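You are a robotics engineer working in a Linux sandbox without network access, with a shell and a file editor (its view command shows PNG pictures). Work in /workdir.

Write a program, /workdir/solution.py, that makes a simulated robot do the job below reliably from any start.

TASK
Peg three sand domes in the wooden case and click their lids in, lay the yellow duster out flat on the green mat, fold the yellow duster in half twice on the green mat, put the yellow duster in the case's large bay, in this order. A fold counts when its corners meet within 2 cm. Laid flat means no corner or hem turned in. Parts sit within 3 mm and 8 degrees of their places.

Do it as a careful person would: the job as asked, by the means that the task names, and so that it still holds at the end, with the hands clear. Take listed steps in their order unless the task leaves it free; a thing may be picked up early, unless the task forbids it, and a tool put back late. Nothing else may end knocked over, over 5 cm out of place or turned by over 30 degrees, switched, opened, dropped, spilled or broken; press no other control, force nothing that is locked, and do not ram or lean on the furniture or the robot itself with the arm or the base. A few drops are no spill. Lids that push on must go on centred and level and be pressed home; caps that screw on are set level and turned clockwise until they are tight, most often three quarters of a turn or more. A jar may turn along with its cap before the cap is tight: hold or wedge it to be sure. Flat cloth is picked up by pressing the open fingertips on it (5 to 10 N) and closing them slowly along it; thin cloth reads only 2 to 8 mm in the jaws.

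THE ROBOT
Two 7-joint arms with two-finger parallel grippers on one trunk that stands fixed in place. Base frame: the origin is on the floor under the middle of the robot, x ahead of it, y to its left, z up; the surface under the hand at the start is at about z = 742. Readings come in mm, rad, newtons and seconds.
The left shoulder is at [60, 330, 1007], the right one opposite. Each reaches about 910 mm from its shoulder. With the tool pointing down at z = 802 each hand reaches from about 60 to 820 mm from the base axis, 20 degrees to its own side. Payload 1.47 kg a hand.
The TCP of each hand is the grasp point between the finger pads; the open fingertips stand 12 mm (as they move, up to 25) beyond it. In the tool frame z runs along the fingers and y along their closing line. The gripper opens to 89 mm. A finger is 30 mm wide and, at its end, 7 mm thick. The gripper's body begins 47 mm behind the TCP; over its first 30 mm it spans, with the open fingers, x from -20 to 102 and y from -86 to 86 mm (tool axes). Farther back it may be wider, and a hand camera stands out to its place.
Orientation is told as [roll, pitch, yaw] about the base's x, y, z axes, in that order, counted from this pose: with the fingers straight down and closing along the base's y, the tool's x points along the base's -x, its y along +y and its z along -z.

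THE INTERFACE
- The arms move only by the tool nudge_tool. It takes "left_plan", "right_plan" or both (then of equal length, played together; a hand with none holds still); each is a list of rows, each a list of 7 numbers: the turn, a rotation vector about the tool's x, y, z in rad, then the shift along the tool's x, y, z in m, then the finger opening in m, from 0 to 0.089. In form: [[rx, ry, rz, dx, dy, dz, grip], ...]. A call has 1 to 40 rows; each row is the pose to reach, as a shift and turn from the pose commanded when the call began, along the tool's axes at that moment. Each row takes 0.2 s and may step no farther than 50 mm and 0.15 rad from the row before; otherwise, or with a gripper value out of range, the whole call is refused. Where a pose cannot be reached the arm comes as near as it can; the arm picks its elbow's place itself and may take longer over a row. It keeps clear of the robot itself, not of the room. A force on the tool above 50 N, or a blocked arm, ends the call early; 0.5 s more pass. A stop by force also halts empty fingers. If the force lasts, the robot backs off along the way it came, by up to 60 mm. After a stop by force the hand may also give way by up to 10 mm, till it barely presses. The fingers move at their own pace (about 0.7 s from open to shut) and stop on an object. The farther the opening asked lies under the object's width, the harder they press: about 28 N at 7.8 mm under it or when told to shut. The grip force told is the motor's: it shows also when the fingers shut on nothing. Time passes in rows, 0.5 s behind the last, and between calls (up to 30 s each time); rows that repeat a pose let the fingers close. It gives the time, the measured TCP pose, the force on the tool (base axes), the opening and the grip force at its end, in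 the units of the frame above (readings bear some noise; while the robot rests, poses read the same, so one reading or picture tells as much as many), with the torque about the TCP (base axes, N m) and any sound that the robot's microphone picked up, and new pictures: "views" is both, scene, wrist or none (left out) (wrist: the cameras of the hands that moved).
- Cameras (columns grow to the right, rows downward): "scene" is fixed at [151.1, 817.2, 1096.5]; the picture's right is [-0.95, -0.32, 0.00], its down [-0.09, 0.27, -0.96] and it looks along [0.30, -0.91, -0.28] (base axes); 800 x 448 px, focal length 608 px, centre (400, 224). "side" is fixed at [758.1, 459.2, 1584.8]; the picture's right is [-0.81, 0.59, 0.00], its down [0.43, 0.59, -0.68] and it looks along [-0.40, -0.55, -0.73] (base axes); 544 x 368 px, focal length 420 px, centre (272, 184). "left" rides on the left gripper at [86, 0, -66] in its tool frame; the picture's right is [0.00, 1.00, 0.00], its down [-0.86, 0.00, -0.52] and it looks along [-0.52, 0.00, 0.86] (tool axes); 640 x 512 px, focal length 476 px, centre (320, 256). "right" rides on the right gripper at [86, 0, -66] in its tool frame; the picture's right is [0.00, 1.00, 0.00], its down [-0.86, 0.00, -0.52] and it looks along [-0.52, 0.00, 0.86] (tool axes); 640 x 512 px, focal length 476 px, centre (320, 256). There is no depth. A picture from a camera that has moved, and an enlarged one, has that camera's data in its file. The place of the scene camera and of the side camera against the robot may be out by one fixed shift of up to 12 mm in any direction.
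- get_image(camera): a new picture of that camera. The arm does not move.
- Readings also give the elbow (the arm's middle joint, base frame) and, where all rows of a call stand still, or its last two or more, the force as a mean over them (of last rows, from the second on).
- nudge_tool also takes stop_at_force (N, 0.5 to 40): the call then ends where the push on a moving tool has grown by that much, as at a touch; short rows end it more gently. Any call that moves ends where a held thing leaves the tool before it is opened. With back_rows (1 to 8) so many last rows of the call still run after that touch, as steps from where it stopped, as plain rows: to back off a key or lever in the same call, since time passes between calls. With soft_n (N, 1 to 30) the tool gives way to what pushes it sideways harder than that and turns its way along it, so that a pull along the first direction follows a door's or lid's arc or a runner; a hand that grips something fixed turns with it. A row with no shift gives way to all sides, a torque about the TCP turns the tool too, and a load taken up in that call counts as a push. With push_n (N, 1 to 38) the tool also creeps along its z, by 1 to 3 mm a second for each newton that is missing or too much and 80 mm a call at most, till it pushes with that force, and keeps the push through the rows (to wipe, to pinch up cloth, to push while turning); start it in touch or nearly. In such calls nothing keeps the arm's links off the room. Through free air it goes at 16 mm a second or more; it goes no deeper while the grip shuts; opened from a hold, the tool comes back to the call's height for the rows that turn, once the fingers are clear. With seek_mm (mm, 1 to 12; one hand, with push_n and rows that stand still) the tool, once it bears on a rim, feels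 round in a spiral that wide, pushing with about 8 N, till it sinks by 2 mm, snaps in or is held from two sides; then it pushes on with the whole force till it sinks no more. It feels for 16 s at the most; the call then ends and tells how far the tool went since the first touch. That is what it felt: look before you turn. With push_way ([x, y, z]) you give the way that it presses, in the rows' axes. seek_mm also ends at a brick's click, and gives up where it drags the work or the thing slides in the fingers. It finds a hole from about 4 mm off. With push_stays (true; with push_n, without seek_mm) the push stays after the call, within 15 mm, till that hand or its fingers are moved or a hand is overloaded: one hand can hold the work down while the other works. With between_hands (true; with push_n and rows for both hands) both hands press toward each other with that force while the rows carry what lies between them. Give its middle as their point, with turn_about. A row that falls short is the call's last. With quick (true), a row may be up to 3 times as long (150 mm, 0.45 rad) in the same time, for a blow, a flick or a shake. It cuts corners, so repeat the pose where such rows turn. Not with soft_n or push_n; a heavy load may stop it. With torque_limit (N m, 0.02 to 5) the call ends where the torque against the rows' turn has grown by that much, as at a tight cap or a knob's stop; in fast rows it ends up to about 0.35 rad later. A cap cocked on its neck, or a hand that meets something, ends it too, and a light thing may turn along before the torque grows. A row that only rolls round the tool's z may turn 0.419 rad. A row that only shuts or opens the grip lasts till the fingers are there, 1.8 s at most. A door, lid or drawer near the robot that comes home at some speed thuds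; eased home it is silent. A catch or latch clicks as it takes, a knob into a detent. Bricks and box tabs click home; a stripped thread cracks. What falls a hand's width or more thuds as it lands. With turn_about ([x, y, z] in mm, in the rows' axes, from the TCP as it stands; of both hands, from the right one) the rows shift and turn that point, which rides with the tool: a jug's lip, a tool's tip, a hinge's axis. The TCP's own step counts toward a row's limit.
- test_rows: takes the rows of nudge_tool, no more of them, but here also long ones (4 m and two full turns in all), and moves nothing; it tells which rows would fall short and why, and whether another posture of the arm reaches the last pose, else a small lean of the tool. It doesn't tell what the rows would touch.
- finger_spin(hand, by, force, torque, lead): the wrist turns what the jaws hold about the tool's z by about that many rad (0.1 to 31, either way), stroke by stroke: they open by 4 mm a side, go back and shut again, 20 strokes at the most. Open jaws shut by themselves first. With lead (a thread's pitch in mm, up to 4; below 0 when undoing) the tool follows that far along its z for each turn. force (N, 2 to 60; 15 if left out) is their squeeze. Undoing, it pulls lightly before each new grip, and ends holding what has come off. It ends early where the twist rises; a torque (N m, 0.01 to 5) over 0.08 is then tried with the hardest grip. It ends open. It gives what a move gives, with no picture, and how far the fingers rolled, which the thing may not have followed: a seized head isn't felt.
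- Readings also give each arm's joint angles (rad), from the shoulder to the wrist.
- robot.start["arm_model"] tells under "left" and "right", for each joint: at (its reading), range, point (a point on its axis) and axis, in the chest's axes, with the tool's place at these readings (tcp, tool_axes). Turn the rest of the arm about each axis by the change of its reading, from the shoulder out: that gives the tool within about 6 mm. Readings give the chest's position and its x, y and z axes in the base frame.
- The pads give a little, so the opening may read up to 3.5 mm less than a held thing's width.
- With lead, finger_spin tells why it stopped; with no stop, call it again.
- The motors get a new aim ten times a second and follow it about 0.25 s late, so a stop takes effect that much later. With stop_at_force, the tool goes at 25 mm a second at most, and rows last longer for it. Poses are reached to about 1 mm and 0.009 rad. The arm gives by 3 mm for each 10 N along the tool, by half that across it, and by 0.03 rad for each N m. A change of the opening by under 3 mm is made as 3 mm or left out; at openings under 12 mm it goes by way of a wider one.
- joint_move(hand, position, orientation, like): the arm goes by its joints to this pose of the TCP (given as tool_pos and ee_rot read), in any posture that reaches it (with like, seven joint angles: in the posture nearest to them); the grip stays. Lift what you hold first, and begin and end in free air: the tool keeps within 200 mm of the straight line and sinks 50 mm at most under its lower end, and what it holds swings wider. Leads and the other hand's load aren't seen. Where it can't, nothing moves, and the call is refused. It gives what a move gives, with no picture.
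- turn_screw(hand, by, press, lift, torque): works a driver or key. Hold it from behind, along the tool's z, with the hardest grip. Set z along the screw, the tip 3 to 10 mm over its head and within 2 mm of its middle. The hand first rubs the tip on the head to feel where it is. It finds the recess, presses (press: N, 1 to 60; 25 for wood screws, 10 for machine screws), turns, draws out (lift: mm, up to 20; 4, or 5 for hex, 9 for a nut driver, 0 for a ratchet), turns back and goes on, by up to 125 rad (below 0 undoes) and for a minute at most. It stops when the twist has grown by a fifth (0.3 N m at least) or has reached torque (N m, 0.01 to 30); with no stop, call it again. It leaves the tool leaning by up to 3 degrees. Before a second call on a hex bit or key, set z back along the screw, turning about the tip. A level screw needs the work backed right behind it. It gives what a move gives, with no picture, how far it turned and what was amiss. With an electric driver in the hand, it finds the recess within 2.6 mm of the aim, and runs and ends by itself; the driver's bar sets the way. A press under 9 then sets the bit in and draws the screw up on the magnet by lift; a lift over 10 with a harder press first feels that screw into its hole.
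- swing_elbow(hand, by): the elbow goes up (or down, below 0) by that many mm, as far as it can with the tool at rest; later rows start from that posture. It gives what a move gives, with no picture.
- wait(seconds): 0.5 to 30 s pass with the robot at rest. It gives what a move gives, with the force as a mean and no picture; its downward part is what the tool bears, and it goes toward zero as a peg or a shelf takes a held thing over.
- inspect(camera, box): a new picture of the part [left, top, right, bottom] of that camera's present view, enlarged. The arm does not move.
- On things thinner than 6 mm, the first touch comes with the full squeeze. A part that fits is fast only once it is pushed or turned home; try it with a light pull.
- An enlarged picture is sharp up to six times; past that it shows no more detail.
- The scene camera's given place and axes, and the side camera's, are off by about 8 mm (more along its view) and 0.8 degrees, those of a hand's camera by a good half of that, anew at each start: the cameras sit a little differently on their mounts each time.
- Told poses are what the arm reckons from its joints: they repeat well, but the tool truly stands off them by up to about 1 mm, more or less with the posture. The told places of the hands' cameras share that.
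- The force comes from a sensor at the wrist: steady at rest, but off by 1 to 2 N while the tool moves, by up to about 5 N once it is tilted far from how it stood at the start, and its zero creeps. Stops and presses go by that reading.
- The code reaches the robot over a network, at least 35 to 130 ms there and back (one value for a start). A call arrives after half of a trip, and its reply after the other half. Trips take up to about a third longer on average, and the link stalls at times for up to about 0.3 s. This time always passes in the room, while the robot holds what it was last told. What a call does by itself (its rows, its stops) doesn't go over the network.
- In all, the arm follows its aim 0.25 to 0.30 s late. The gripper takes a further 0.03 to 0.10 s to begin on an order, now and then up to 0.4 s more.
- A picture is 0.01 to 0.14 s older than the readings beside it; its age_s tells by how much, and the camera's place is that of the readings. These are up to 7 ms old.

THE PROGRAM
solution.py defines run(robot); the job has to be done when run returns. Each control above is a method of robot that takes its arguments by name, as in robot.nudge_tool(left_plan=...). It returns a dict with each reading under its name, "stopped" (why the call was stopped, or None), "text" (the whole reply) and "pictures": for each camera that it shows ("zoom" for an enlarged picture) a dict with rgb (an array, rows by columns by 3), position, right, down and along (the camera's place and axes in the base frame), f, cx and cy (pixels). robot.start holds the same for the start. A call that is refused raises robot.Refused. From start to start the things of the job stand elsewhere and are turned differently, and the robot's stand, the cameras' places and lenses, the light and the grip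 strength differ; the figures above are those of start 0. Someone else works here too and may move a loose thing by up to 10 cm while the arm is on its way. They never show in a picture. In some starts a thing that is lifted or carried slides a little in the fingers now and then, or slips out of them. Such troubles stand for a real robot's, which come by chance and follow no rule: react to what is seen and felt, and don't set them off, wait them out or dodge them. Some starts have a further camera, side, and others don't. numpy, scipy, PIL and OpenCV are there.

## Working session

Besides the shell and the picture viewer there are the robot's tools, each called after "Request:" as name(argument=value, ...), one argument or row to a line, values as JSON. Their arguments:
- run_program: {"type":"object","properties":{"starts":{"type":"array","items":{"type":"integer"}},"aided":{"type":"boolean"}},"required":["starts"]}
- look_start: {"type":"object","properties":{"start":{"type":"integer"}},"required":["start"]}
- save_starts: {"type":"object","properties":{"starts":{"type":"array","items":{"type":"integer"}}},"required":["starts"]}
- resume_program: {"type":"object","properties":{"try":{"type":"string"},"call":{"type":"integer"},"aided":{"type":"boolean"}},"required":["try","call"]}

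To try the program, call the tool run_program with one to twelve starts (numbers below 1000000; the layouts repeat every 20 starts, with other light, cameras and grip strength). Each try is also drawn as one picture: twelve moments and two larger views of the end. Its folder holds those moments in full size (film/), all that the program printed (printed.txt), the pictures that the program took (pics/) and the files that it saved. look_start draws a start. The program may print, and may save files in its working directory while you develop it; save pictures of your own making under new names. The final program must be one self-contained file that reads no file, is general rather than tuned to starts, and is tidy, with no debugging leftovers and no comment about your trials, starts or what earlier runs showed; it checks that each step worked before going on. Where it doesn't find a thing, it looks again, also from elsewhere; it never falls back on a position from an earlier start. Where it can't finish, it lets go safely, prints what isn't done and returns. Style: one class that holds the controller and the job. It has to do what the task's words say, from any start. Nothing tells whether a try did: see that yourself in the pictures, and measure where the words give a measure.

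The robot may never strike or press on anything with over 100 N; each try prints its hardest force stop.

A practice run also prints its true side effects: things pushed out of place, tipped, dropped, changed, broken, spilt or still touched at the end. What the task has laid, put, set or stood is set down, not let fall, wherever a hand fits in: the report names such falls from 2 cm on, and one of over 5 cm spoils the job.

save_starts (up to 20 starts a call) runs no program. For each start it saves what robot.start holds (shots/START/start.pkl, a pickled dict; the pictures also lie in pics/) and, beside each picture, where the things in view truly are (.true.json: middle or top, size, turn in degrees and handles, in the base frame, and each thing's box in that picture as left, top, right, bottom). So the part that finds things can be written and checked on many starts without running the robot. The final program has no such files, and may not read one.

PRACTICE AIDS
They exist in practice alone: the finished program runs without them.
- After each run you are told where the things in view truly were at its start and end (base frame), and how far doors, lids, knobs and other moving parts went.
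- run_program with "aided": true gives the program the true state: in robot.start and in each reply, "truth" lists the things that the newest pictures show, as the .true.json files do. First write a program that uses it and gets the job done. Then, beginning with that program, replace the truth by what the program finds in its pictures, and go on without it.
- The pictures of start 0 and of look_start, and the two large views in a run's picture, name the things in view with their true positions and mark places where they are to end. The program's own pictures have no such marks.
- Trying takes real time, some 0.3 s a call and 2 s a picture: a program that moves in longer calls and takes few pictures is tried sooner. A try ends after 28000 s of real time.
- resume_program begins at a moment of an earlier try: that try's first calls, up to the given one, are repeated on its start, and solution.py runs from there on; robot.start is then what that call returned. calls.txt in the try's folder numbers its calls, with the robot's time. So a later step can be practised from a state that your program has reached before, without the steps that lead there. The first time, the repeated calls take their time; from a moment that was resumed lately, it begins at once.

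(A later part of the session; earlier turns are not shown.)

```bash
cd /workdir; cat src/c_vision.py src/z_debug.py src/x_cloth.py src/x_fold.py src/x_pinch.py
```

```text
    # ------------------------------------------------------------------ pictures

    @staticmethod
    def tints(pic, blur=1.0):
        """How much redder and bluer than the mat each pixel is, and its log brightness against the mat's."""
        log = np.log(cv2.GaussianBlur(pic['rgb'].astype(np.float32), (0, 0), blur) + 3)
        red, blue = log[..., 0] - log[..., 1], log[..., 2] - log[..., 1]
        lit = log[..., 1] > np.log(35)
        mat = lit & (red < np.percentile(red[lit], 4) + 0.12)
        return red - np.median(red[mat]), blue - np.median(blue[mat]), log[..., 1] - np.median(log[..., 1][mat])

    def duster_mask(self, pic):
        red, blue, _ = self.tints(pic)
        yellow = ((blue < -0.33) & (red > 0.25) & (red < 0.62 - 0.08 * blue)).astype(np.uint8)
        count, labels = cv2.connectedComponents(cv2.morphologyEx(yellow, cv2.MORPH_OPEN, np.ones((6, 6), np.uint8)))
        deep = np.bincount(labels[(blue < -0.65) & (labels > 0)], minlength=count)
        if deep.max() < 300:
            return None
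        mask = (labels == deep.argmax()).astype(np.uint8)
        rim = yellow | ((blue < -0.08) & (red > 0.42) & (red < 0.6))
        for _ in range(7):
            mask = cv2.dilate(mask, np.ones((3, 3), np.uint8)) & rim
        return cv2.morphologyEx(mask, cv2.MORPH_CLOSE, np.ones((3, 3), np.uint8))

    def duster_shape(self, pic, z=TABLE + 2):
        """The duster's outline seen from above, in steps of 2 mm anticlockwise, with its tips."""
        mask = self.duster_mask(pic)
        if mask is None:
            return None
        pixels = max(cv2.findContours(mask, cv2.RETR_EXTERNAL, cv2.CHAIN_APPROX_NONE)[0], key=cv2.contourArea)[:, 0]
        points = on_plane(pic, pixels, z)[:, :2]
        points = sum(np.roll(points, k, 0) for k in (-1, 0, 1)) / 3
        area = cv2.contourArea(points.astype(np.float32), True)
        ring = np.r_[points, points[:1]][::1 if area > 0 else -1]
        run = np.r_[0, np.cumsum(norm(np.diff(ring, axis=0)))]
        line = np.stack([np.interp(np.arange(0, run[-1] - 1, 2.0), run, ring[:, k]) for k in (0, 1)], 1)
        cut = ~self.in_view(pic, pixels)
        return SimpleNamespace(line=line, area=abs(area), centre=line.mean(0), tips=self.tips(line),
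                               cut=points[cut].mean(0) if cut.sum() > 3 else None)

    @staticmethod
    def in_view(pic, pixels):
        """Which pixels of a hand camera lie clear of the picture's border and of the open fingers."""
        height, width = pic['rgb'].shape[:2]
        u, v = pixels[..., 0], pixels[..., 1]
        x, y = abs(u - pic['cx']) / pic['f'], (v - pic['cy']) / pic['f']
        return (u > 1) & (v > 1) & (u < width - 2) & (v < height - 2) & ~((y > 0.225) & (x > np.maximum(0.46 - 0.35 * (y - 0.225), 0.39)))

    @staticmethod
    def tips(line):
        """The outline's sharp bends, each with its two straight edges and how well it passes for a real corner."""
        count = len(line)
        before, after = np.roll(line, 14, 0) - line, np.roll(line, -14, 0) - line
        angles = np.arctan2(cross(after, before), (before * after).sum(1)) % (2 * np.pi)
        least = np.min([np.roll(angles, k) for k in range(-8, 9)], 0)
        found = []
        for i in np.flatnonzero((angles < 2.4) & (angles <= least)):
            edges = []
            for way in (1, -1):
                points = line[(i + way * np.arange(3, min(170, count // 2))) % count]
                n = 8
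                while n < len(points) and abs(cross(points[:n] - points[0], unit(points[n] - points[0]))).max() < 2.5 + 0.02 * n:
                    n += 1
                near = points[:max(8, min(n - 4, 35))]
                along = np.linalg.svd(near - near.mean(0))[2][0]
                edges.append(SimpleNamespace(through=near.mean(0), length=2.0 * n + 4, points=points,
                                             along=along * np.sign(along @ (near[-1] - near[0]))))
            a, b = edges
            angle = np.arctan2(cross(a.along, b.along), a.along @ b.along) % (2 * np.pi)
            corner = line[i]
            if abs(angle - np.pi / 2) < 0.7:
                corner = a.through + a.along * cross(b.through - a.through, b.along) / cross(a.along, b.along)
            blunt = norm(line - corner).min()
            real = (np.exp(-((angle - np.pi / 2) / 0.22) ** 2 - (max(blunt - 3, 0) / 4) ** 2)
                    * min(1, min(a.length, b.length) / 60))
            found.append(SimpleNamespace(index=i, point=line[i], corner=corner, angle=angles[i], edges=edges, real=real,
                                         blunt=blunt, inward=unit(unit(before[i]) + unit(after[i]))))
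        return found

    def square_of(self, shape):
        """The four-sided figure that the outline follows: its corners, and how far the outline leaves it."""
        corners = cv2.boxPoints(cv2.minAreaRect(shape.line.astype(np.float32))).astype(float)
        corners = corners[::1 if cross(corners[1] - corners[0], corners[2] - corners[1]) > 0 else -1]
        for _ in range(2):
            along = unit(np.roll(corners, -1, 0) - corners)
            inside = cross(along, shape.line[:, None] - corners)
            sides = []
            for k in range(4):
                points = shape.line[abs(inside).argmin(1) == k]
                if len(points) < 20:
                    return None
                x = cv2.fitLine(points.astype(np.float32), cv2.DIST_HUBER, 0, 0.01, 0.01)[:, 0].astype(float)
                sides.append((x[2:], x[:2]))
            if any(abs(cross(sides[k - 1][1], sides[k][1])) < 0.5 for k in range(4)):
                return None
            corners = np.array([p + u * cross(q - p, v) / cross(u, v) for (p, u), (q, v) in zip(sides, np.roll(sides, 1, 0))])
        inside = cross(unit(np.roll(corners, -1, 0) - corners), shape.line[:, None] - corners)
        return SimpleNamespace(corners=corners, centre=corners.mean(0), sides=norm(np.roll(corners, -1, 0) - corners),
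                               wavy=abs(inside).min(1).max(), blunt=norm(shape.line[:, None] - corners).min(0),
                               skew=abs(norm(corners[0] - corners[2]) - norm(corners[1] - corners[3])))

    def log(self, *a):
        print('%6.1f' % self.reply['t'], *a)
    def notes(self):
        return [l[:100] for l in self.reply['text'].split('\n') if not l.startswith(('hardest', 'left_', 'right_', 'chest', 't:', 'truth', 'stops so', 'hardest', 'left joints', 'right joints', 'stopped in'))]
    def say(self, tag, hands):
        self.log(tag, ' | '.join('%s %s o%s F%s w%s ff%s' % (h[0], self.read(h, 'tool_pos').tolist(), np.round(self.attitude[h], 2).tolist(), self.read(h, 'wrist_force').tolist(), self.read(h, 'width'), self.read(h, 'finger_force')) for h in hands), *self.notes())
    def watch(self):
        r = self.reply
        with open('track.txt', 'a') as f:
            f.write(json.dumps({k: (np.asarray(v).tolist() if k != 'text' else [l for l in v.split('\n') if not l.startswith(('left_', 'right_', 'chest', 't:', 'truth'))]) for k, v in r.items() if k not in ('pictures', 'truth')}) + '\n')
        if r['stopped']: self.log('STOPPED', r['stopped'], self.notes())
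        if self.read('right', 'elbow')[1] < self.wall + 140: self.log('ELBOW', self.read('right', 'elbow'), self.read('right', 'joint angles'))
    def keep(self, pic, name):
        self.shots += 1
        name = 'p%02d_%s' % (self.shots, name)
        Image.fromarray(np.asarray(pic['rgb'])).save(name + '.png')
        d = {k: np.asarray(v).tolist() for k, v in pic.items() if k != 'rgb'}; d['truth'] = self.truth; d['t'] = self.reply['t']
        if name.endswith('_right'): self.log('PIC', name)
        json.dump(d, open(name + '.json', 'w'))
    def thing(self, name):
        found = [t for t in self.truth or [] if t['name'] == name]
        return found[0] if found else None
    def cloth_truth(self):
        d = self.thing('yellow duster')
        if d:
            c = np.array(d['own_corners'])
            self.log('  TRUE corners', np.round(c).astype(int).tolist(), 'open', d['lies_open'], 'top', d['top_z'], 'dist', [int(norm(c[i] - c[j])) for i, j in ((0, 1), (1, 2), (2, 3), (3, 0), (0, 2), (1, 3))])


    def setup(self):
        c = self.thing('wooden case')['centre']
        self.case = np.array([c[0], c[1], 0.0]); self.wall = c[1] - 690
        self.near_x = max(c[0] - 191 + 25, 330 + 0.5 * max(0, self.wall + 620)); self.left_y = c[1] - 170; self.mat_x = c[0] - 191
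        self.seed = int(self.read('right', 'tool_pos').sum() * 10)
        self.random = np.random.default_rng(self.seed)
        return c

    def show(self, name):
        shape = self.find_duster(name); q = self.square_of(shape)
        self.log('SHAPE', name, 'area', round(shape.area), q and ('sides', np.round(q.sides).tolist(), 'wavy', round(q.wavy), 'blunt', np.round(q.blunt).tolist(), 'skew', round(q.skew)))
        return q
    def fold_test(self, square=None, strip=None):
        if strip is None:
            self.first_fold(square); strip = self.show('fold1')
        spine = self.second_fold(strip)
        self.stow(self.show('fold2'), spine)
        self.travel({'left': self.rest_pose('left'), 'right': (*self.view_pose('right', at(self.case[:2] + [37, -30], TABLE), 400, -1.5 * np.pi), 89)}, 860)
        self.picture('right', 'stowed'); self.cloth_truth()

    def cloth_test(self):
        c = self.setup()
        self.mode = dict(film=False, rounds=10, open=70, stow=64, spread=True)
        self.log(self.mode)
        self.posture('left', *self.rest_pose('left')[:2])
        self.posture('right', *self.view_pose('right', at([self.near_x + 160, c[1] - 345], TABLE), 560, -1.5 * np.pi))
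        square = self.flatten()
        if square is None: return self.log('NOT FLAT')
        self.log('FLAT'); self.side = square.sides.mean()
        self.fold_test(square)


def run(robot):
    import traceback, io, contextlib
    job = Job(robot)
    with open('log.txt', 'w') as f, contextlib.redirect_stdout(f):
        try:
            job.cloth_test()
        except Exception:
            print(traceback.format_exc())
    print('real %.0f' % (time.time() - job.t0))

    def cloth_test(self):
        self.setup()
        self.mode = dict(film=True, open=70, stow=64, spread=True)
        self.fold_test(strip=self.show('fold1'))


def run(robot):
    import traceback, io, contextlib
    job = Job(robot)
    with open('log.txt', 'w') as f, contextlib.redirect_stdout(f):
        try:
            job.cloth_test()
        except Exception:
            print(traceback.format_exc())
    print('real %.0f' % (time.time() - job.t0))

    def try_under(self, h, hem, inward, slide, press, tilt, edge, opening=40, double=False):
        spot = self.spot(hem + inward * (edge + 15), bearing(inward), inward, opening, lean=tilt)
        pose = min(self.pinch_poses(h, spot), key=lambda p: axes_of(p.attitude)[:2, 0] @ inward + 0.1 * p.cost)
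        I = at(inward, 0); first = pose.place + I * 8
        self.travel({h: (first + UP * 35, pose.attitude, opening)}, 800)
        self.play({h: [(first + UP * 5, None, None)]}, step=25)
        self.shift([h], 0, push_n=press, hold=3)
        self.picture(h, 'before')
        if double:
            self.play({h: [(None, None, w) for w in (30, 20, 12)]}, hold=1, push_n=press)
            self.play({h: [(self.place[h] + UP * 6, None, 7), (self.place[h] + UP * 6 + I * slide, None, 7), (None, None, 20), (None, None, opening)]}, hold=1)
        else:
            self.play({h: [(self.place[h] + I * slide, None, None)]}, step=5, hold=1, push_n=press)
        self.play({h: [(self.place[h] + UP * 10, None, None), (pose.place + UP * 10, None, None), (pose.place + UP * 4, None, None)]})
        self.shift([h], 0, push_n=8, hold=3)
        self.picture(h, 'slid')
        self.play({h: [(None, None, w) for w in np.linspace(opening, 12, 4)[1:]]}, hold=1, push_n=8)
        self.play({h: [(self.place[h] + UP * 5, None, 7), (None, None, None), (None, None, 0)]})
        self.say('shut', [h])
        self.lift([h], 25)
        self.say('lifted', [h])
        self.picture(h, 'lifted')
        self.shift([h], -UP * 24, step=13)
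        spot.outer = 1; self.spread({h: spot})
        self.lift([h], 35)

    def cloth_test(self):
        self.setup(); self.mode = {}
        t = np.array(self.thing('yellow duster')['own_corners'])[:, :2]
        a, b = t[0], t[3]
        along = unit(b - a); inward = perp(along); m = (a + b) / 2
        self.try_under('right', m, inward, 14, 3, 0.15, 3)
        self.try_under('right', m - along * 105, inward, 14, 8, 0.15, 3)
        self.try_under('right', m + along * 105, inward, 14, 6, 0.15, 3, double=True)
        self.find_duster()


def run(robot):
    import traceback, io, contextlib
    job = Job(robot)
    with open('log.txt', 'w') as f, contextlib.redirect_stdout(f):
        try:
            job.cloth_test()
        except Exception:
            print(traceback.format_exc())
    print('real %.0f' % (time.time() - job.t0))
```

```bash
cd /workdir; cat src/e_cloth.py
```

```text
    # ------------------------------------------------------------------ the duster: looking and pinching

    def rest_pose(self, hand):
        side = 1 if hand == 'left' else -1
        place = np.array([480.0, self.case[1] + 290 if side > 0 else max(self.wall + 230, self.case[1] - 400), 1040.0])
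        return place, np.array([self.easy_yaw(hand, place), 0, 0]), 89

    def find_duster(self, name='top'):
        """Looks down on the mat beside the case, and again from elsewhere until the whole duster shows."""
        over = np.array([self.near_x + 160, self.case[1] - 345])
        for attempt in range(5):
            pose = self.view_pose('right', at(over, TABLE), 560, -1.5 * np.pi)
            self.travel({'left': self.rest_pose('left'), 'right': (*pose, 89)}, 860)
            if abs(self.read('right', 'joint angles')[0]) > 1.2:
                self.posture('right', *pose)
            shape = self.duster_shape(self.picture('right', name))
            self.cloth_truth()  #dbg
            if shape is not None and shape.cut is None:
                return shape
            self.log('look again', None if shape is None else shape.cut)  #dbg
            aim = shape.cut if shape is not None else self.case[:2] + [100 * attempt - 100, -100]
            over = over + unit(aim - over) * 90
        raise Trouble('the duster is not to be seen whole')

    @staticmethod
    def spot(xy, ridge, inward, opening=40, play=0.0, lean=0.0, least=1.2, anchored=False, spread=False):
        """A place to pinch: the way its ridge will run (give or take play), the way into the cloth, and the least
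        thickness to expect. Anchored, the inner finger stays put; with spread the ridge is smoothed out afterwards."""
        return SimpleNamespace(xy=xy, ridge=ridge, inward=inward, opening=opening, play=play, lean=lean, least=least,
                               anchored=anchored, spread=spread)

    def pinch_poses(self, hand, spot):
        """The ways in which a hand can stand on a spot with its fingers' faces along the spot's ridge."""
        found = []
        easy = self.easy_yaw(hand, spot.xy)
        tips = FINGERTIP - [0, 0, 13 * (spot.opening / 89) ** 2.5]
        fingers = tips + [[x, s * (spot.opening / 2 + y), z] for x in (-16, 16) for s in (-1, 1) for y, z in ((8, 0), (20, -25))]
        for half_turn, off in itertools.product((0, 1, -1), (0, 0.25, -0.25, 0.5, -0.5, 0.8, -0.8, 1.2, -1.2, 1.57)):
            if abs(off) <= spot.play:
                yaw = easy + wrap(spot.ridge - easy, np.pi) + half_turn * np.pi + off
                pose = self.best_pose(hand, at(spot.xy, TABLE), yaw, spot.lean * heading(spot.ridge + off),
                                      np.outer(np.arange(-12, 16) * -0.05, heading(yaw)))
                pose.cost = 2 * pose.cost + abs(off) + 0.15 * abs(yaw - easy)
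                axes = axes_of(pose.attitude)
                pose.place = pose.place + axes @ (FINGERTIP - tips)
                outer = pose.place + fingers @ axes.T
                if pose.lack < 6 and (self.ground(outer[:, :2], 6) <= np.maximum(outer[:, 2], TABLE)).all():
                    found.append(pose)
        return sorted(found, key=lambda pose: pose.cost)[:5]

    def pinch(self, spots, poses, clear=45, force=8):
        """Presses the open fingertips on the cloth, shuts them slowly along it and lifts it a little."""
        hands = list(spots)
        self.travel({h: (*self.free_pose(h, poses[h].place + UP * clear, poses[h].attitude), spots[h].opening) for h in hands}, 850)
        for h, spot in spots.items():
            spot.outer = -np.sign(axes_of(poses[h].attitude)[:2, 1] @ spot.inward)
        for attempt in range(3):
            openings = {h: min(spots[h].opening + 8 * attempt, 88) for h in hands}
            places = {h: poses[h].place + at(spots[h].inward * 4 * attempt, 0) for h in hands}
            self.play({h: [(places[h] + UP * 25, poses[h].attitude, openings[h]), (places[h] + UP * 5, None, None)]
                       for h in hands}, step=25)
            self.shift(hands, 0, push_n=force, hold=3)
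            self.say('press', hands)  #dbg
            steps = int(max(openings.values()) // 9)
            self.play({h: [(self.place[h] + self.outward(h, spots[h]) * spots[h].anchored * (w - openings[h]) / 2, None, w)
                           for w in np.linspace(openings[h], 12, steps)[1:]] for h in hands}, hold=1, push_n=force)
            weak = hands
            for rise in (5, 0, 0):
                self.play({h: [(self.place[h] + UP * rise, None, 7), (None, None, None), (None, None, 0)] for h in weak})
                self.say('shut', weak)  #dbg
                weak = [h for h in weak if self.read(h, 'finger_force') < 14]
                if not weak:
                    break
            self.lift(hands, 25)
            self.say('lifted', hands)  #dbg
            hands = [h for h in hands if self.read(h, 'width') < spots[h].least]
            if not hands:
                return
            self.log('MISS', hands)  #dbg
            thin = {h: spots[h] for h in hands if self.holds(h)}
            if thin:
                self.shift(thin, -UP * 24, step=13)
                self.spread(thin)
        raise Trouble('a pinch missed')

    def outward(self, hand, spot):
        return axes_of(self.attitude[hand])[:, 1] * spot.outer

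    def lift(self, hands, by):
        """Raises the hands, also where something slips from them on the way."""
        try:
            self.shift(hands, UP * by, step=15)
        except Trouble as trouble:
            if 'left the tool' not in str(trouble):
                raise

    def holds(self, hand):
        return self.grip[hand] < 5 and self.read(hand, 'width') > 0.6

    def spread(self, spots):
        """Undoes pinches: the fingers press and open, the outer one alone where the spot is to be spread outward."""
        self.shift(spots, 0, push_n=4, hold=3)
        self.play({h: [(self.place[h] + self.outward(h, spot) * spot.spread * w / 2, None, w)
                       for w in np.linspace(14, min(spot.opening + 8, 89), 4)] for h, spot in spots.items()}, hold=1, push_n=4)

    def release(self, spots, onward):
        """Lets go of cloth that lies: ridges are spread out, or else tipped over in the way of the drag."""
        spread = {h: spot for h, spot in spots.items() if spot.spread}
        rest = {h: spot for h, spot in spots.items() if not spot.spread}
        if spread:
            self.spread(spread)
        if rest:
            self.play({h: [(None, None, 20), (self.place[h] + UP * 6, None, None),
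                           (self.place[h] + at(onward * spot.opening * 0.55, 9), None, None)] for h, spot in rest.items()}, step=14)
        self.lift(list(spots), 45)

    def let_go(self):
        """Lays whatever cloth the hands still hold on the middle of the mat, opens them and lifts them clear."""
        holding = [h for h in HANDS if self.holds(h)]
        if len(holding) == 1 and self.fingertip(holding[0])[2] > TABLE + 120:
            other = HANDS[holding[0] == 'left']
            self.travel({other: self.rest_pose(other)}, 860)
            above = at([self.near_x + 170, self.left_y - 130], self.fingertip(holding[0])[2])
            pose = self.best_pose(holding[0], above, self.attitude[holding[0]][0])
            self.play({holding[0]: [(pose.place, pose.attitude, None)]}, step=35)
        for h in holding:
            tip = self.fingertip(h)
            pose = self.best_pose(h, at(tip, self.ground(tip[:2], 25) + 25), self.attitude[h][0])
            self.play({h: [(pose.place, pose.attitude, None)]}, step=35)
        for h in holding:
            self.shift([h], 0, grip=30, hold=1)
            self.lift([h], 45)

    # ------------------------------------------------------------------ the duster: laying

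    def lay_by_one(self, spot):
        """Hangs the duster from one spot and drags it out on the mat, so that a corner trails on the left.
        Gives the place where the hand let go, or None if the spot is out of reach."""
        start, end = np.array([self.near_x + 50, self.left_y - 15]), np.array([self.near_x + 290, self.left_y - 360])
        best = None
        for pose in self.pinch_poses('right', spot):
            yaw = pose.attitude[0]
            turn = np.clip(self.easy_yaw('right', end) - yaw, -1, 1)
            way = [self.best_pose('right', tip, yaw + turn * s) for s, tip in
                   ((0.2, at(spot.xy, TABLE + 230)), (1, at(start, TABLE + 455)),
                    (1, at((start + end) / 2, TABLE + 230)), (1, at(end, TABLE + 8)))]
            cost = pose.cost + sum(p.cost for p in way) / 4
            if max(p.lack for p in way) < 15 and (best is None or cost < best[0]):
                best = cost, pose, way
        if best is None:
            return None
        _, pose, way = best
        self.pinch({'right': spot}, {'right': pose}, clear=90)
        self.play({'right': [(p.place, p.attitude, None) for p in way[:2]]}, hold=2)
        self.play({'right': [(p.place, p.attitude, None) for p in way[2:]]}, step=38)
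        self.say('laid', ['right'])  #dbg
        self.release({'right': spot}, unit(end - start))
        return end

    @staticmethod
    def lay(middle, angle, drag, length, longest=0.0, from_left=False, floor=TABLE, lean=0.0):
        """Where a two-handed lay ends, the way it is dragged, and the length that hangs below the hands."""
        return SimpleNamespace(middle=np.asarray(middle, float), angle=angle, drag=np.asarray(drag, float), length=length,
                               longest=longest, from_left=from_left, floor=floor, lean=lean)

    @staticmethod
    def stations(spots, lay, span):
        """The stations from the pinch up to where the cloth hangs, and from there down to where it lies."""
        middle, angle = (spots['left'].xy + spots['right'].xy) / 2, bearing(spots['left'].xy - spots['right'].xy)
        turn = wrap(lay.angle - angle)
        end = lay.middle - heading(lay.angle) * (span / 2 if lay.from_left else 0)
        hang = end - lay.drag * (lay.length + 30)
        top = lay.floor + lay.length + 22
        up = [(middle + (hang - middle) * s ** 2, angle + turn * s, TABLE + 25 + (top - TABLE - 25) * min(1, 1.35 * s), turn * s)
              for s in (0.25, 0.5, 0.75, 1)]
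        down = [(hang + (end - hang) * s, angle + turn, lay.floor + height, turn) for s, height in
                ((0, lay.length + 22), (0.33, lay.length * 0.7), (0.66, lay.length * 0.36), (0.93, 20), (1, 3))]
        return up, down

    def pair_way(self, yaws, stations, span, lean):
        """Both hands' poses at stations (middle, direction from right to left, height, turn from the pinch)."""
        way = {}
        for h, sign in zip(HANDS, (1, -1)):
            if h in yaws:
                way[h] = [self.best_pose(h, at(middle + sign * heading(angle) * span / 2, z), yaws[h] + turn,
                                         -sign * lean * heading(angle)) for middle, angle, z, turn in stations]
        return way

    def plan_pair(self, spots, lay=None):
        """Chooses how two hands stand on their spots so that both can follow the whole lay; None if they cannot."""
        near = norm(spots['left'].xy - spots['right'].xy)
        choices = {}
        for h in HANDS:
            choices[h] = []
            for pose in self.pinch_poses(h, spots[h]):
                way = [pose]
                for part, span in enumerate((near, max(near, lay.longest - 15)) if lay else ()):
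                    way += self.pair_way({h: pose.attitude[0]}, self.stations(spots, lay, span)[part], span, lay.lean)[h]
                if max(p.lack for p in way) < 15:
                    choices[h].append((pose.cost + np.mean([p.cost for p in way]), way))
        best = None
        for (left_cost, left), (right_cost, right) in itertools.product(*choices.values()):
            gap = min(self.arms_gap(a, b) for a, b in zip(left, right))
            cost = left_cost + right_cost + max(20 - gap, 0) / 20
            if gap > -10 and (best is None or cost < best.cost):
                best = SimpleNamespace(cost=cost, gap=gap, spots=spots, lay=lay, poses={'left': left[0], 'right': right[0]})
        return best

    def lay_by_two(self, plan, slack=1.0):
        """Pinches, hangs the duster taut between the hands and drags it down onto its place.
        Gives the places where the hands let go."""
        spots, lay = plan.spots, plan.lay
        self.log('plan cost %.2f gap %.0f' % (plan.cost, plan.gap))  #dbg
        self.pinch(spots, plan.poses)
        yaws = {h: plan.poses[h].attitude[0] for h in HANDS}
        spots = {h: SimpleNamespace(xy=self.fingertip(h)[:2]) for h in HANDS}
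        span = norm(spots['left'].xy - spots['right'].xy) - slack

        def follow(stations, **options):
            way = self.pair_way(yaws, stations, span, lay.lean)
            self.play({h: [(p.place, p.attitude, None) for p in way[h]] for h in HANDS}, **options)
            if not all(self.holds(h) for h in HANDS):
                raise Trouble('the duster slipped')

        up = self.stations(spots, lay, max(span, lay.longest - 40))[0]
        follow(up, step=40, hold=1)
        self.say('up', HANDS)  #dbg
        if lay.longest > span:
            slack, span = span, lay.longest
            follow(up[-1:], stop_at_force=2.5)
            self.say('taut from %.0f to %.0f' % (slack, norm(self.fingertip('left') - self.fingertip('right'))), HANDS)  #dbg
            span = max(slack, norm(self.fingertip('left') - self.fingertip('right')) - 8)
        down = self.stations(spots, lay, span)[1]
        follow(down[:1], hold=2)
        if self.mode['film']: self.picture('scene', 'hang'); self.cloth_truth()  #dbg
        follow(down[1:], step=32)
        self.say('laid', HANDS)  #dbg
        ends = [self.fingertip(h)[:2] for h in HANDS]
        self.release(plan.spots, lay.drag)
        return ends

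    def both_ways(self, a, b):
        """Two places as (left hand's, right hand's), the likelier order first."""
        middle = (a.point + b.point) / 2
        across = perp(sum(unit(middle - self.shoulder[h][:2]) for h in HANDS))
        return [(a, b), (b, a)][::1 if (a.point - b.point) @ across > 0 else -1]

    # ------------------------------------------------------------------ the duster: unfolding

    def tip_near(self, shape, index):
        """The outline's tip at this index, or a blunt one made there."""
        point = shape.line[index]
        near = [t for t in shape.tips if norm(t.point - point) < 22]
        if not near:
            near = [SimpleNamespace(index=index, point=point, real=0.0, blunt=10.0, inward=unit(shape.centre - point))]
            shape.tips += near
        return min(near, key=lambda t: norm(t.point - point))

    def plan_ends(self, shape, head):
        """A lay by the corner that trailed behind one hand and by the duster's other end."""
        first = self.tip_near(shape, np.argmax(norm(shape.line - head)))
        last = self.tip_near(shape, np.argmax(norm(shape.line - first.point)))
        for left, right in self.both_ways(first, last):
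            across = unit(left.point - right.point)
            spots = {h: self.spot(t.point + unit(t.inward + s * across) * 28, bearing(across), s * across, play=1.57)
                     for h, t, s in (('left', left, -1), ('right', right, 1))}
            plan = self.plan_pair(spots, self.lay([self.near_x + 25, self.left_y - 20], np.pi / 2, [-1, 0], 0.92 * self.side,
                                                  1.35 * self.side, from_left=True))
            if plan:
                plan.trust = [0.8 if t is first else 0.35 for t in (left, right)]
                return plan
        return None

    def plan_hem(self, shape, ends, trust):
        """A lay by two neighbouring corners. What trails farthest behind two hands is a true corner, and so is
        a tip where a hand held one; the outline's other tips may be where a fold meets a hem."""
        openness = np.clip((shape.area / self.side ** 2 - 0.5) / 0.3, 0.25, 1)
        known = []
        if ends is not None:
            across = unit(ends[0] - ends[1])
            known = [(self.tip_near(shape, np.argmax(shape.line[:, 0])), 1.0)]
            for end, way, value in zip(ends, (across, -across), trust):
                known.append((self.tip_near(shape, np.argmax(shape.line @ way - 0.7 * norm(shape.line - end))), value))
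        for tip in shape.tips:
            tip.trust = max([openness * tip.real] + [value + 0.2 * tip.real for t, value in known if t is tip])
        found = []
        for a, b in itertools.permutations(shape.tips, 2):
            between = np.roll(shape.line, -a.index, 0)[:(b.index - a.index) % len(shape.line)]
            chord = norm(b.point - a.point)
            if 0.6 * self.side < chord < 1.12 * self.side and 2 * len(between) < 1.4 * chord:
                bow = abs(cross(between - a.point, unit(b.point - a.point))).max()
                found.append((a.trust + b.trust - bow / 80 - max(abs(chord - 0.97 * self.side) - 20, 0) / 100, a, b))
        for score, a, b in sorted(found, key=lambda f: -f[0]):
            self.log('hem', np.round(a.point), np.round(b.point), round(score, 2))  #dbg
            inward = perp(unit(b.point - a.point))
            for left, right in self.both_ways(a, b) if score > 0.7 else []:
                across = unit(left.point - right.point)
                spots = {'left': self.corner_spot(left, -across, inward), 'right': self.corner_spot(right, across, inward)}
                plan = self.plan_pair(spots, self.lay([self.near_x + 15, self.left_y - self.side / 2], np.pi / 2, [-1, 0],
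                                                      self.side, self.side))
                if plan:
                    plan.trust = [min(0.8, 0.8 * t.trust) for t in (left, right)]
                    return plan
        return None

    def corner_spot(self, tip, along, inward):
        if tip.real > 0.5:
            return self.spot(tip.corner + along * 26 + inward * 12, bearing(inward), along, play=0.5, spread=True)
        into = unit(tip.inward + inward + 1.5 * along)
        return self.spot(tip.point + into * 29, bearing(inward), into, play=1.2, spread=True)

    def single_spots(self, shape):
        """Spots to hang the duster from: the outline's far tips, then any part of its rim."""
        for tip in sorted(shape.tips, key=lambda t: -norm(t.point - shape.centre) * self.random.uniform(0.6, 1)):
            yield self.spot(tip.point + tip.inward * 26, bearing(tip.inward), tip.inward, play=1.57)
        for point in sorted(shape.line[::15], key=lambda p: norm(p - [450, self.left_y - 150])):
            inward = unit(shape.centre - point)
            yield self.spot(point + inward * 26, bearing(inward), inward, play=1.57)

    def pull_hem(self, square, way):
        """Presses two fingertips on the corners of the hem that faces this way, and draws them outward and apart."""
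        k = int(np.argmax((square.corners + np.roll(square.corners, -1, 0)) @ way))
        corners = np.roll(square.corners, -k, 0)
        inward = perp(unit(corners[1] - corners[0]))
        ends = [SimpleNamespace(point=p, blunt=b) for p, b in zip(corners[:2], np.roll(square.blunt, -k))]
        left, right = self.both_ways(*ends)[0]
        across = unit(left.point - right.point)
        spots = {h: self.spot(end.point + unit(inward - s * across) * (17 + end.blunt), bearing(inward), inward, 0, play=0.8)
                 for h, end, s in (('left', left, 1), ('right', right, -1))}
        plan = self.plan_pair(spots)
        if plan is None:
            return False
        room = corners[:2, 0].min() - self.near_x + 5 if way[0] < 0 else self.near_x + 420 - corners[:2, 0].max()
        onward = -inward * np.clip(room, 0, 65)
        apart = across * (max(square.sides[k - 2] - square.sides[k], 0) + left.blunt + right.blunt + 8) / 2
        self.travel({h: (*self.free_pose(h, p.place + UP * 45, p.attitude), 0) for h, p in plan.poses.items()}, 850)
        self.play({h: [(p.place + UP * 5, p.attitude, None)] for h, p in plan.poses.items()}, step=22)
        self.shift(HANDS, 0, push_n=4, hold=3)
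        self.say('press', HANDS)  #dbg
        ways = {}
        for h, s in zip(HANDS, (1, -1)):
            start = plan.poses[h]
            end = self.best_pose(h, at(spots[h].xy + onward + s * apart, TABLE), start.attitude[0], start.attitude[1:],
                                 np.outer(np.arange(-15, 16) * 0.05, heading(start.attitude[0])))
            ways[h] = [(self.place[h] + end.place - start.place, end.attitude, None)]
        self.play(ways, step=12, hold=1, push_n=4)
        self.say('pulled', HANDS)  #dbg
        self.lift(HANDS, 45)
        return True

    @staticmethod
    def flaw(square):
        """By how many mm the outline falls short of that of a flat rectangle."""
        if square is None or square.sides.min() < 0.8 * square.sides.max() or square.sides.max() < 270:
            return np.inf
        return max(square.wavy, square.blunt.max() - 2, abs(square.sides[:2] - square.sides[2:]).max(), square.skew / 5)

    def flatten(self):
        """Works the duster open by turns of hanging and dragging it, then smooths it; gives its outline."""
        head, ends, trust, tries, pulls = None, None, None, 0, 0
        for _ in range(self.mode['rounds']):
            try:
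                shape = self.find_duster()
                square = self.square_of(shape)
                flaw = self.flaw(square) if shape.area > 0.8 * self.side ** 2 else np.inf
                self.log('ROUND after %.0f' % flaw, 'area', round(shape.area), square and ('sides', np.round(square.sides).tolist(), 'wavy', round(square.wavy), 'blunt', np.round(square.blunt).tolist(), 'skew', round(square.skew)))  #dbg
                if flaw < 7 + pulls:
                    return square
                if flaw < 45 and pulls < 4 and self.pull_hem(square, np.array([(-1) ** pulls, 0])):
                    self.log('DO pull')  #dbg
                    pulls, ends = pulls + 1, None
                    continue
                tries = 0 if shape.area > 0.7 * self.side ** 2 else tries
                if head is not None:
                    plan, slack = self.plan_ends(shape, head), 25
                else:
                    plan, slack = self.plan_hem(shape, ends, trust) if tries < 3 else None, 4
                self.log('DO', 'one' if plan is None else 'hem' if head is None else 'ends')  #dbg
                head, ends, pulls = None, None, 0
                if plan:
                    tries += 1
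                    ends, trust = self.lay_by_two(plan, slack), plan.trust
                else:
                    tries = 0
                    head = next((end for end in map(self.lay_by_one, self.single_spots(shape)) if end is not None), None)
            except Trouble as trouble:
                self.log('TROUBLE', trouble)  #dbg
                self.let_go()
        return None

    # ------------------------------------------------------------------ the duster: folding and stowing

    def middle_spots(self, square, k, lean=0.0, **options):
        """Spots at the ends of the line that halves sides k and k + 2."""
        c = np.roll(square.corners, -k, 0)
        ends = [SimpleNamespace(point=p) for p in ((c[0] + c[1]) / 2, (c[2] + c[3]) / 2)]
        left, right = self.both_ways(*ends)[0]
        across = unit(left.point - right.point)
        return {h: self.spot(end.point - s * across * 17, bearing(across), -s * across, lean=-s * lean, **options)
                for h, end, s in (('left', left, 1), ('right', right, -1))}

    def first_fold(self, square):
        """Lays the halved duster aslant, so that its short middle line lies across both arms' reach."""
        plans = []
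        for x, angle, k in itertools.product((0, 40), (2.3, 2.5), (0, 1)):
            along, drag = heading(angle), -perp(heading(angle))
            width, length = square.sides[k::2].mean() / 2, square.sides[1 - k::2].mean()
            reach = (length * abs(along) + width * abs(drag)) / 2
            centre = np.array([max(self.mat_x + 20 + reach[0], self.near_x + 110) + x, self.left_y + 40 - reach[1]])
            strip = SimpleNamespace(corners=np.array([centre + (a * along * length + b * drag * width) / 2
                                                      for a, b in ((1, 1), (1, -1), (-1, -1), (-1, 1))]))
            after = self.plan_second_fold(strip)
            plan = self.plan_pair(self.middle_spots(square, k), self.lay(centre + drag * (width / 2 - 20), angle, drag, width))
            if plan and after:
                plans.append((plan.cost + after.cost, plan))
        if not plans:
            raise Trouble('the first fold is out of reach')
        self.lay_by_two(min(plans, key=lambda p: p[0])[1])

    def plan_second_fold(self, strip):
        c = strip.corners
        spots = self.middle_spots(strip, int(norm(c[2] - c[1]) > norm(c[1] - c[0])), 0.08, opening=self.mode['open'], least=3.3)
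        middle = np.array([self.near_x + 90, self.left_y - 75])
        return self.plan_pair(spots, self.lay(middle, np.pi / 2 - 0.25, -heading(-0.25), self.side / 2 - 10, floor=TABLE + 3, lean=0.15))

    def second_fold(self, strip):
        plan = self.plan_second_fold(strip)
        if plan is None:
            raise Trouble('the second fold is out of reach')
        self.lay_by_two(plan)
        return plan.lay.drag

    def stow(self, pad, spine):
        """Scoops up the last fold with all its layers and drags the duster down into the bay."""
        k = int(np.argmax((pad.corners + np.roll(pad.corners, -1, 0)) @ spine))
        ends = [SimpleNamespace(point=p) for p in np.roll(pad.corners, -k, 0)[:2]]
        inward = perp(unit(ends[1].point - ends[0].point))
        left, right = self.both_ways(*ends)[0]
        across = unit(left.point - right.point)
        opening = self.mode['stow']
        spots = {h: self.spot(end.point - s * across * 19 + inward * (opening / 2 - 9), bearing(across), inward, opening,
                              lean=-0.08 * s, least=3.3, anchored=True, spread=self.mode['spread']) for h, end, s in (('left', left, 1), ('right', right, -1))}
        ahead = heading(self.case[2])
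        plan = self.plan_pair(spots, self.lay(self.from_case(BAY_OFFSET + 38, 0), self.case[2] + np.pi / 2, ahead,
                                              self.side / 2 - 20, floor=CASE_FLOOR + 6, lean=0.12))
        if plan is None:
            raise Trouble('the bay is out of reach')
        self.lay_by_two(plan)
```

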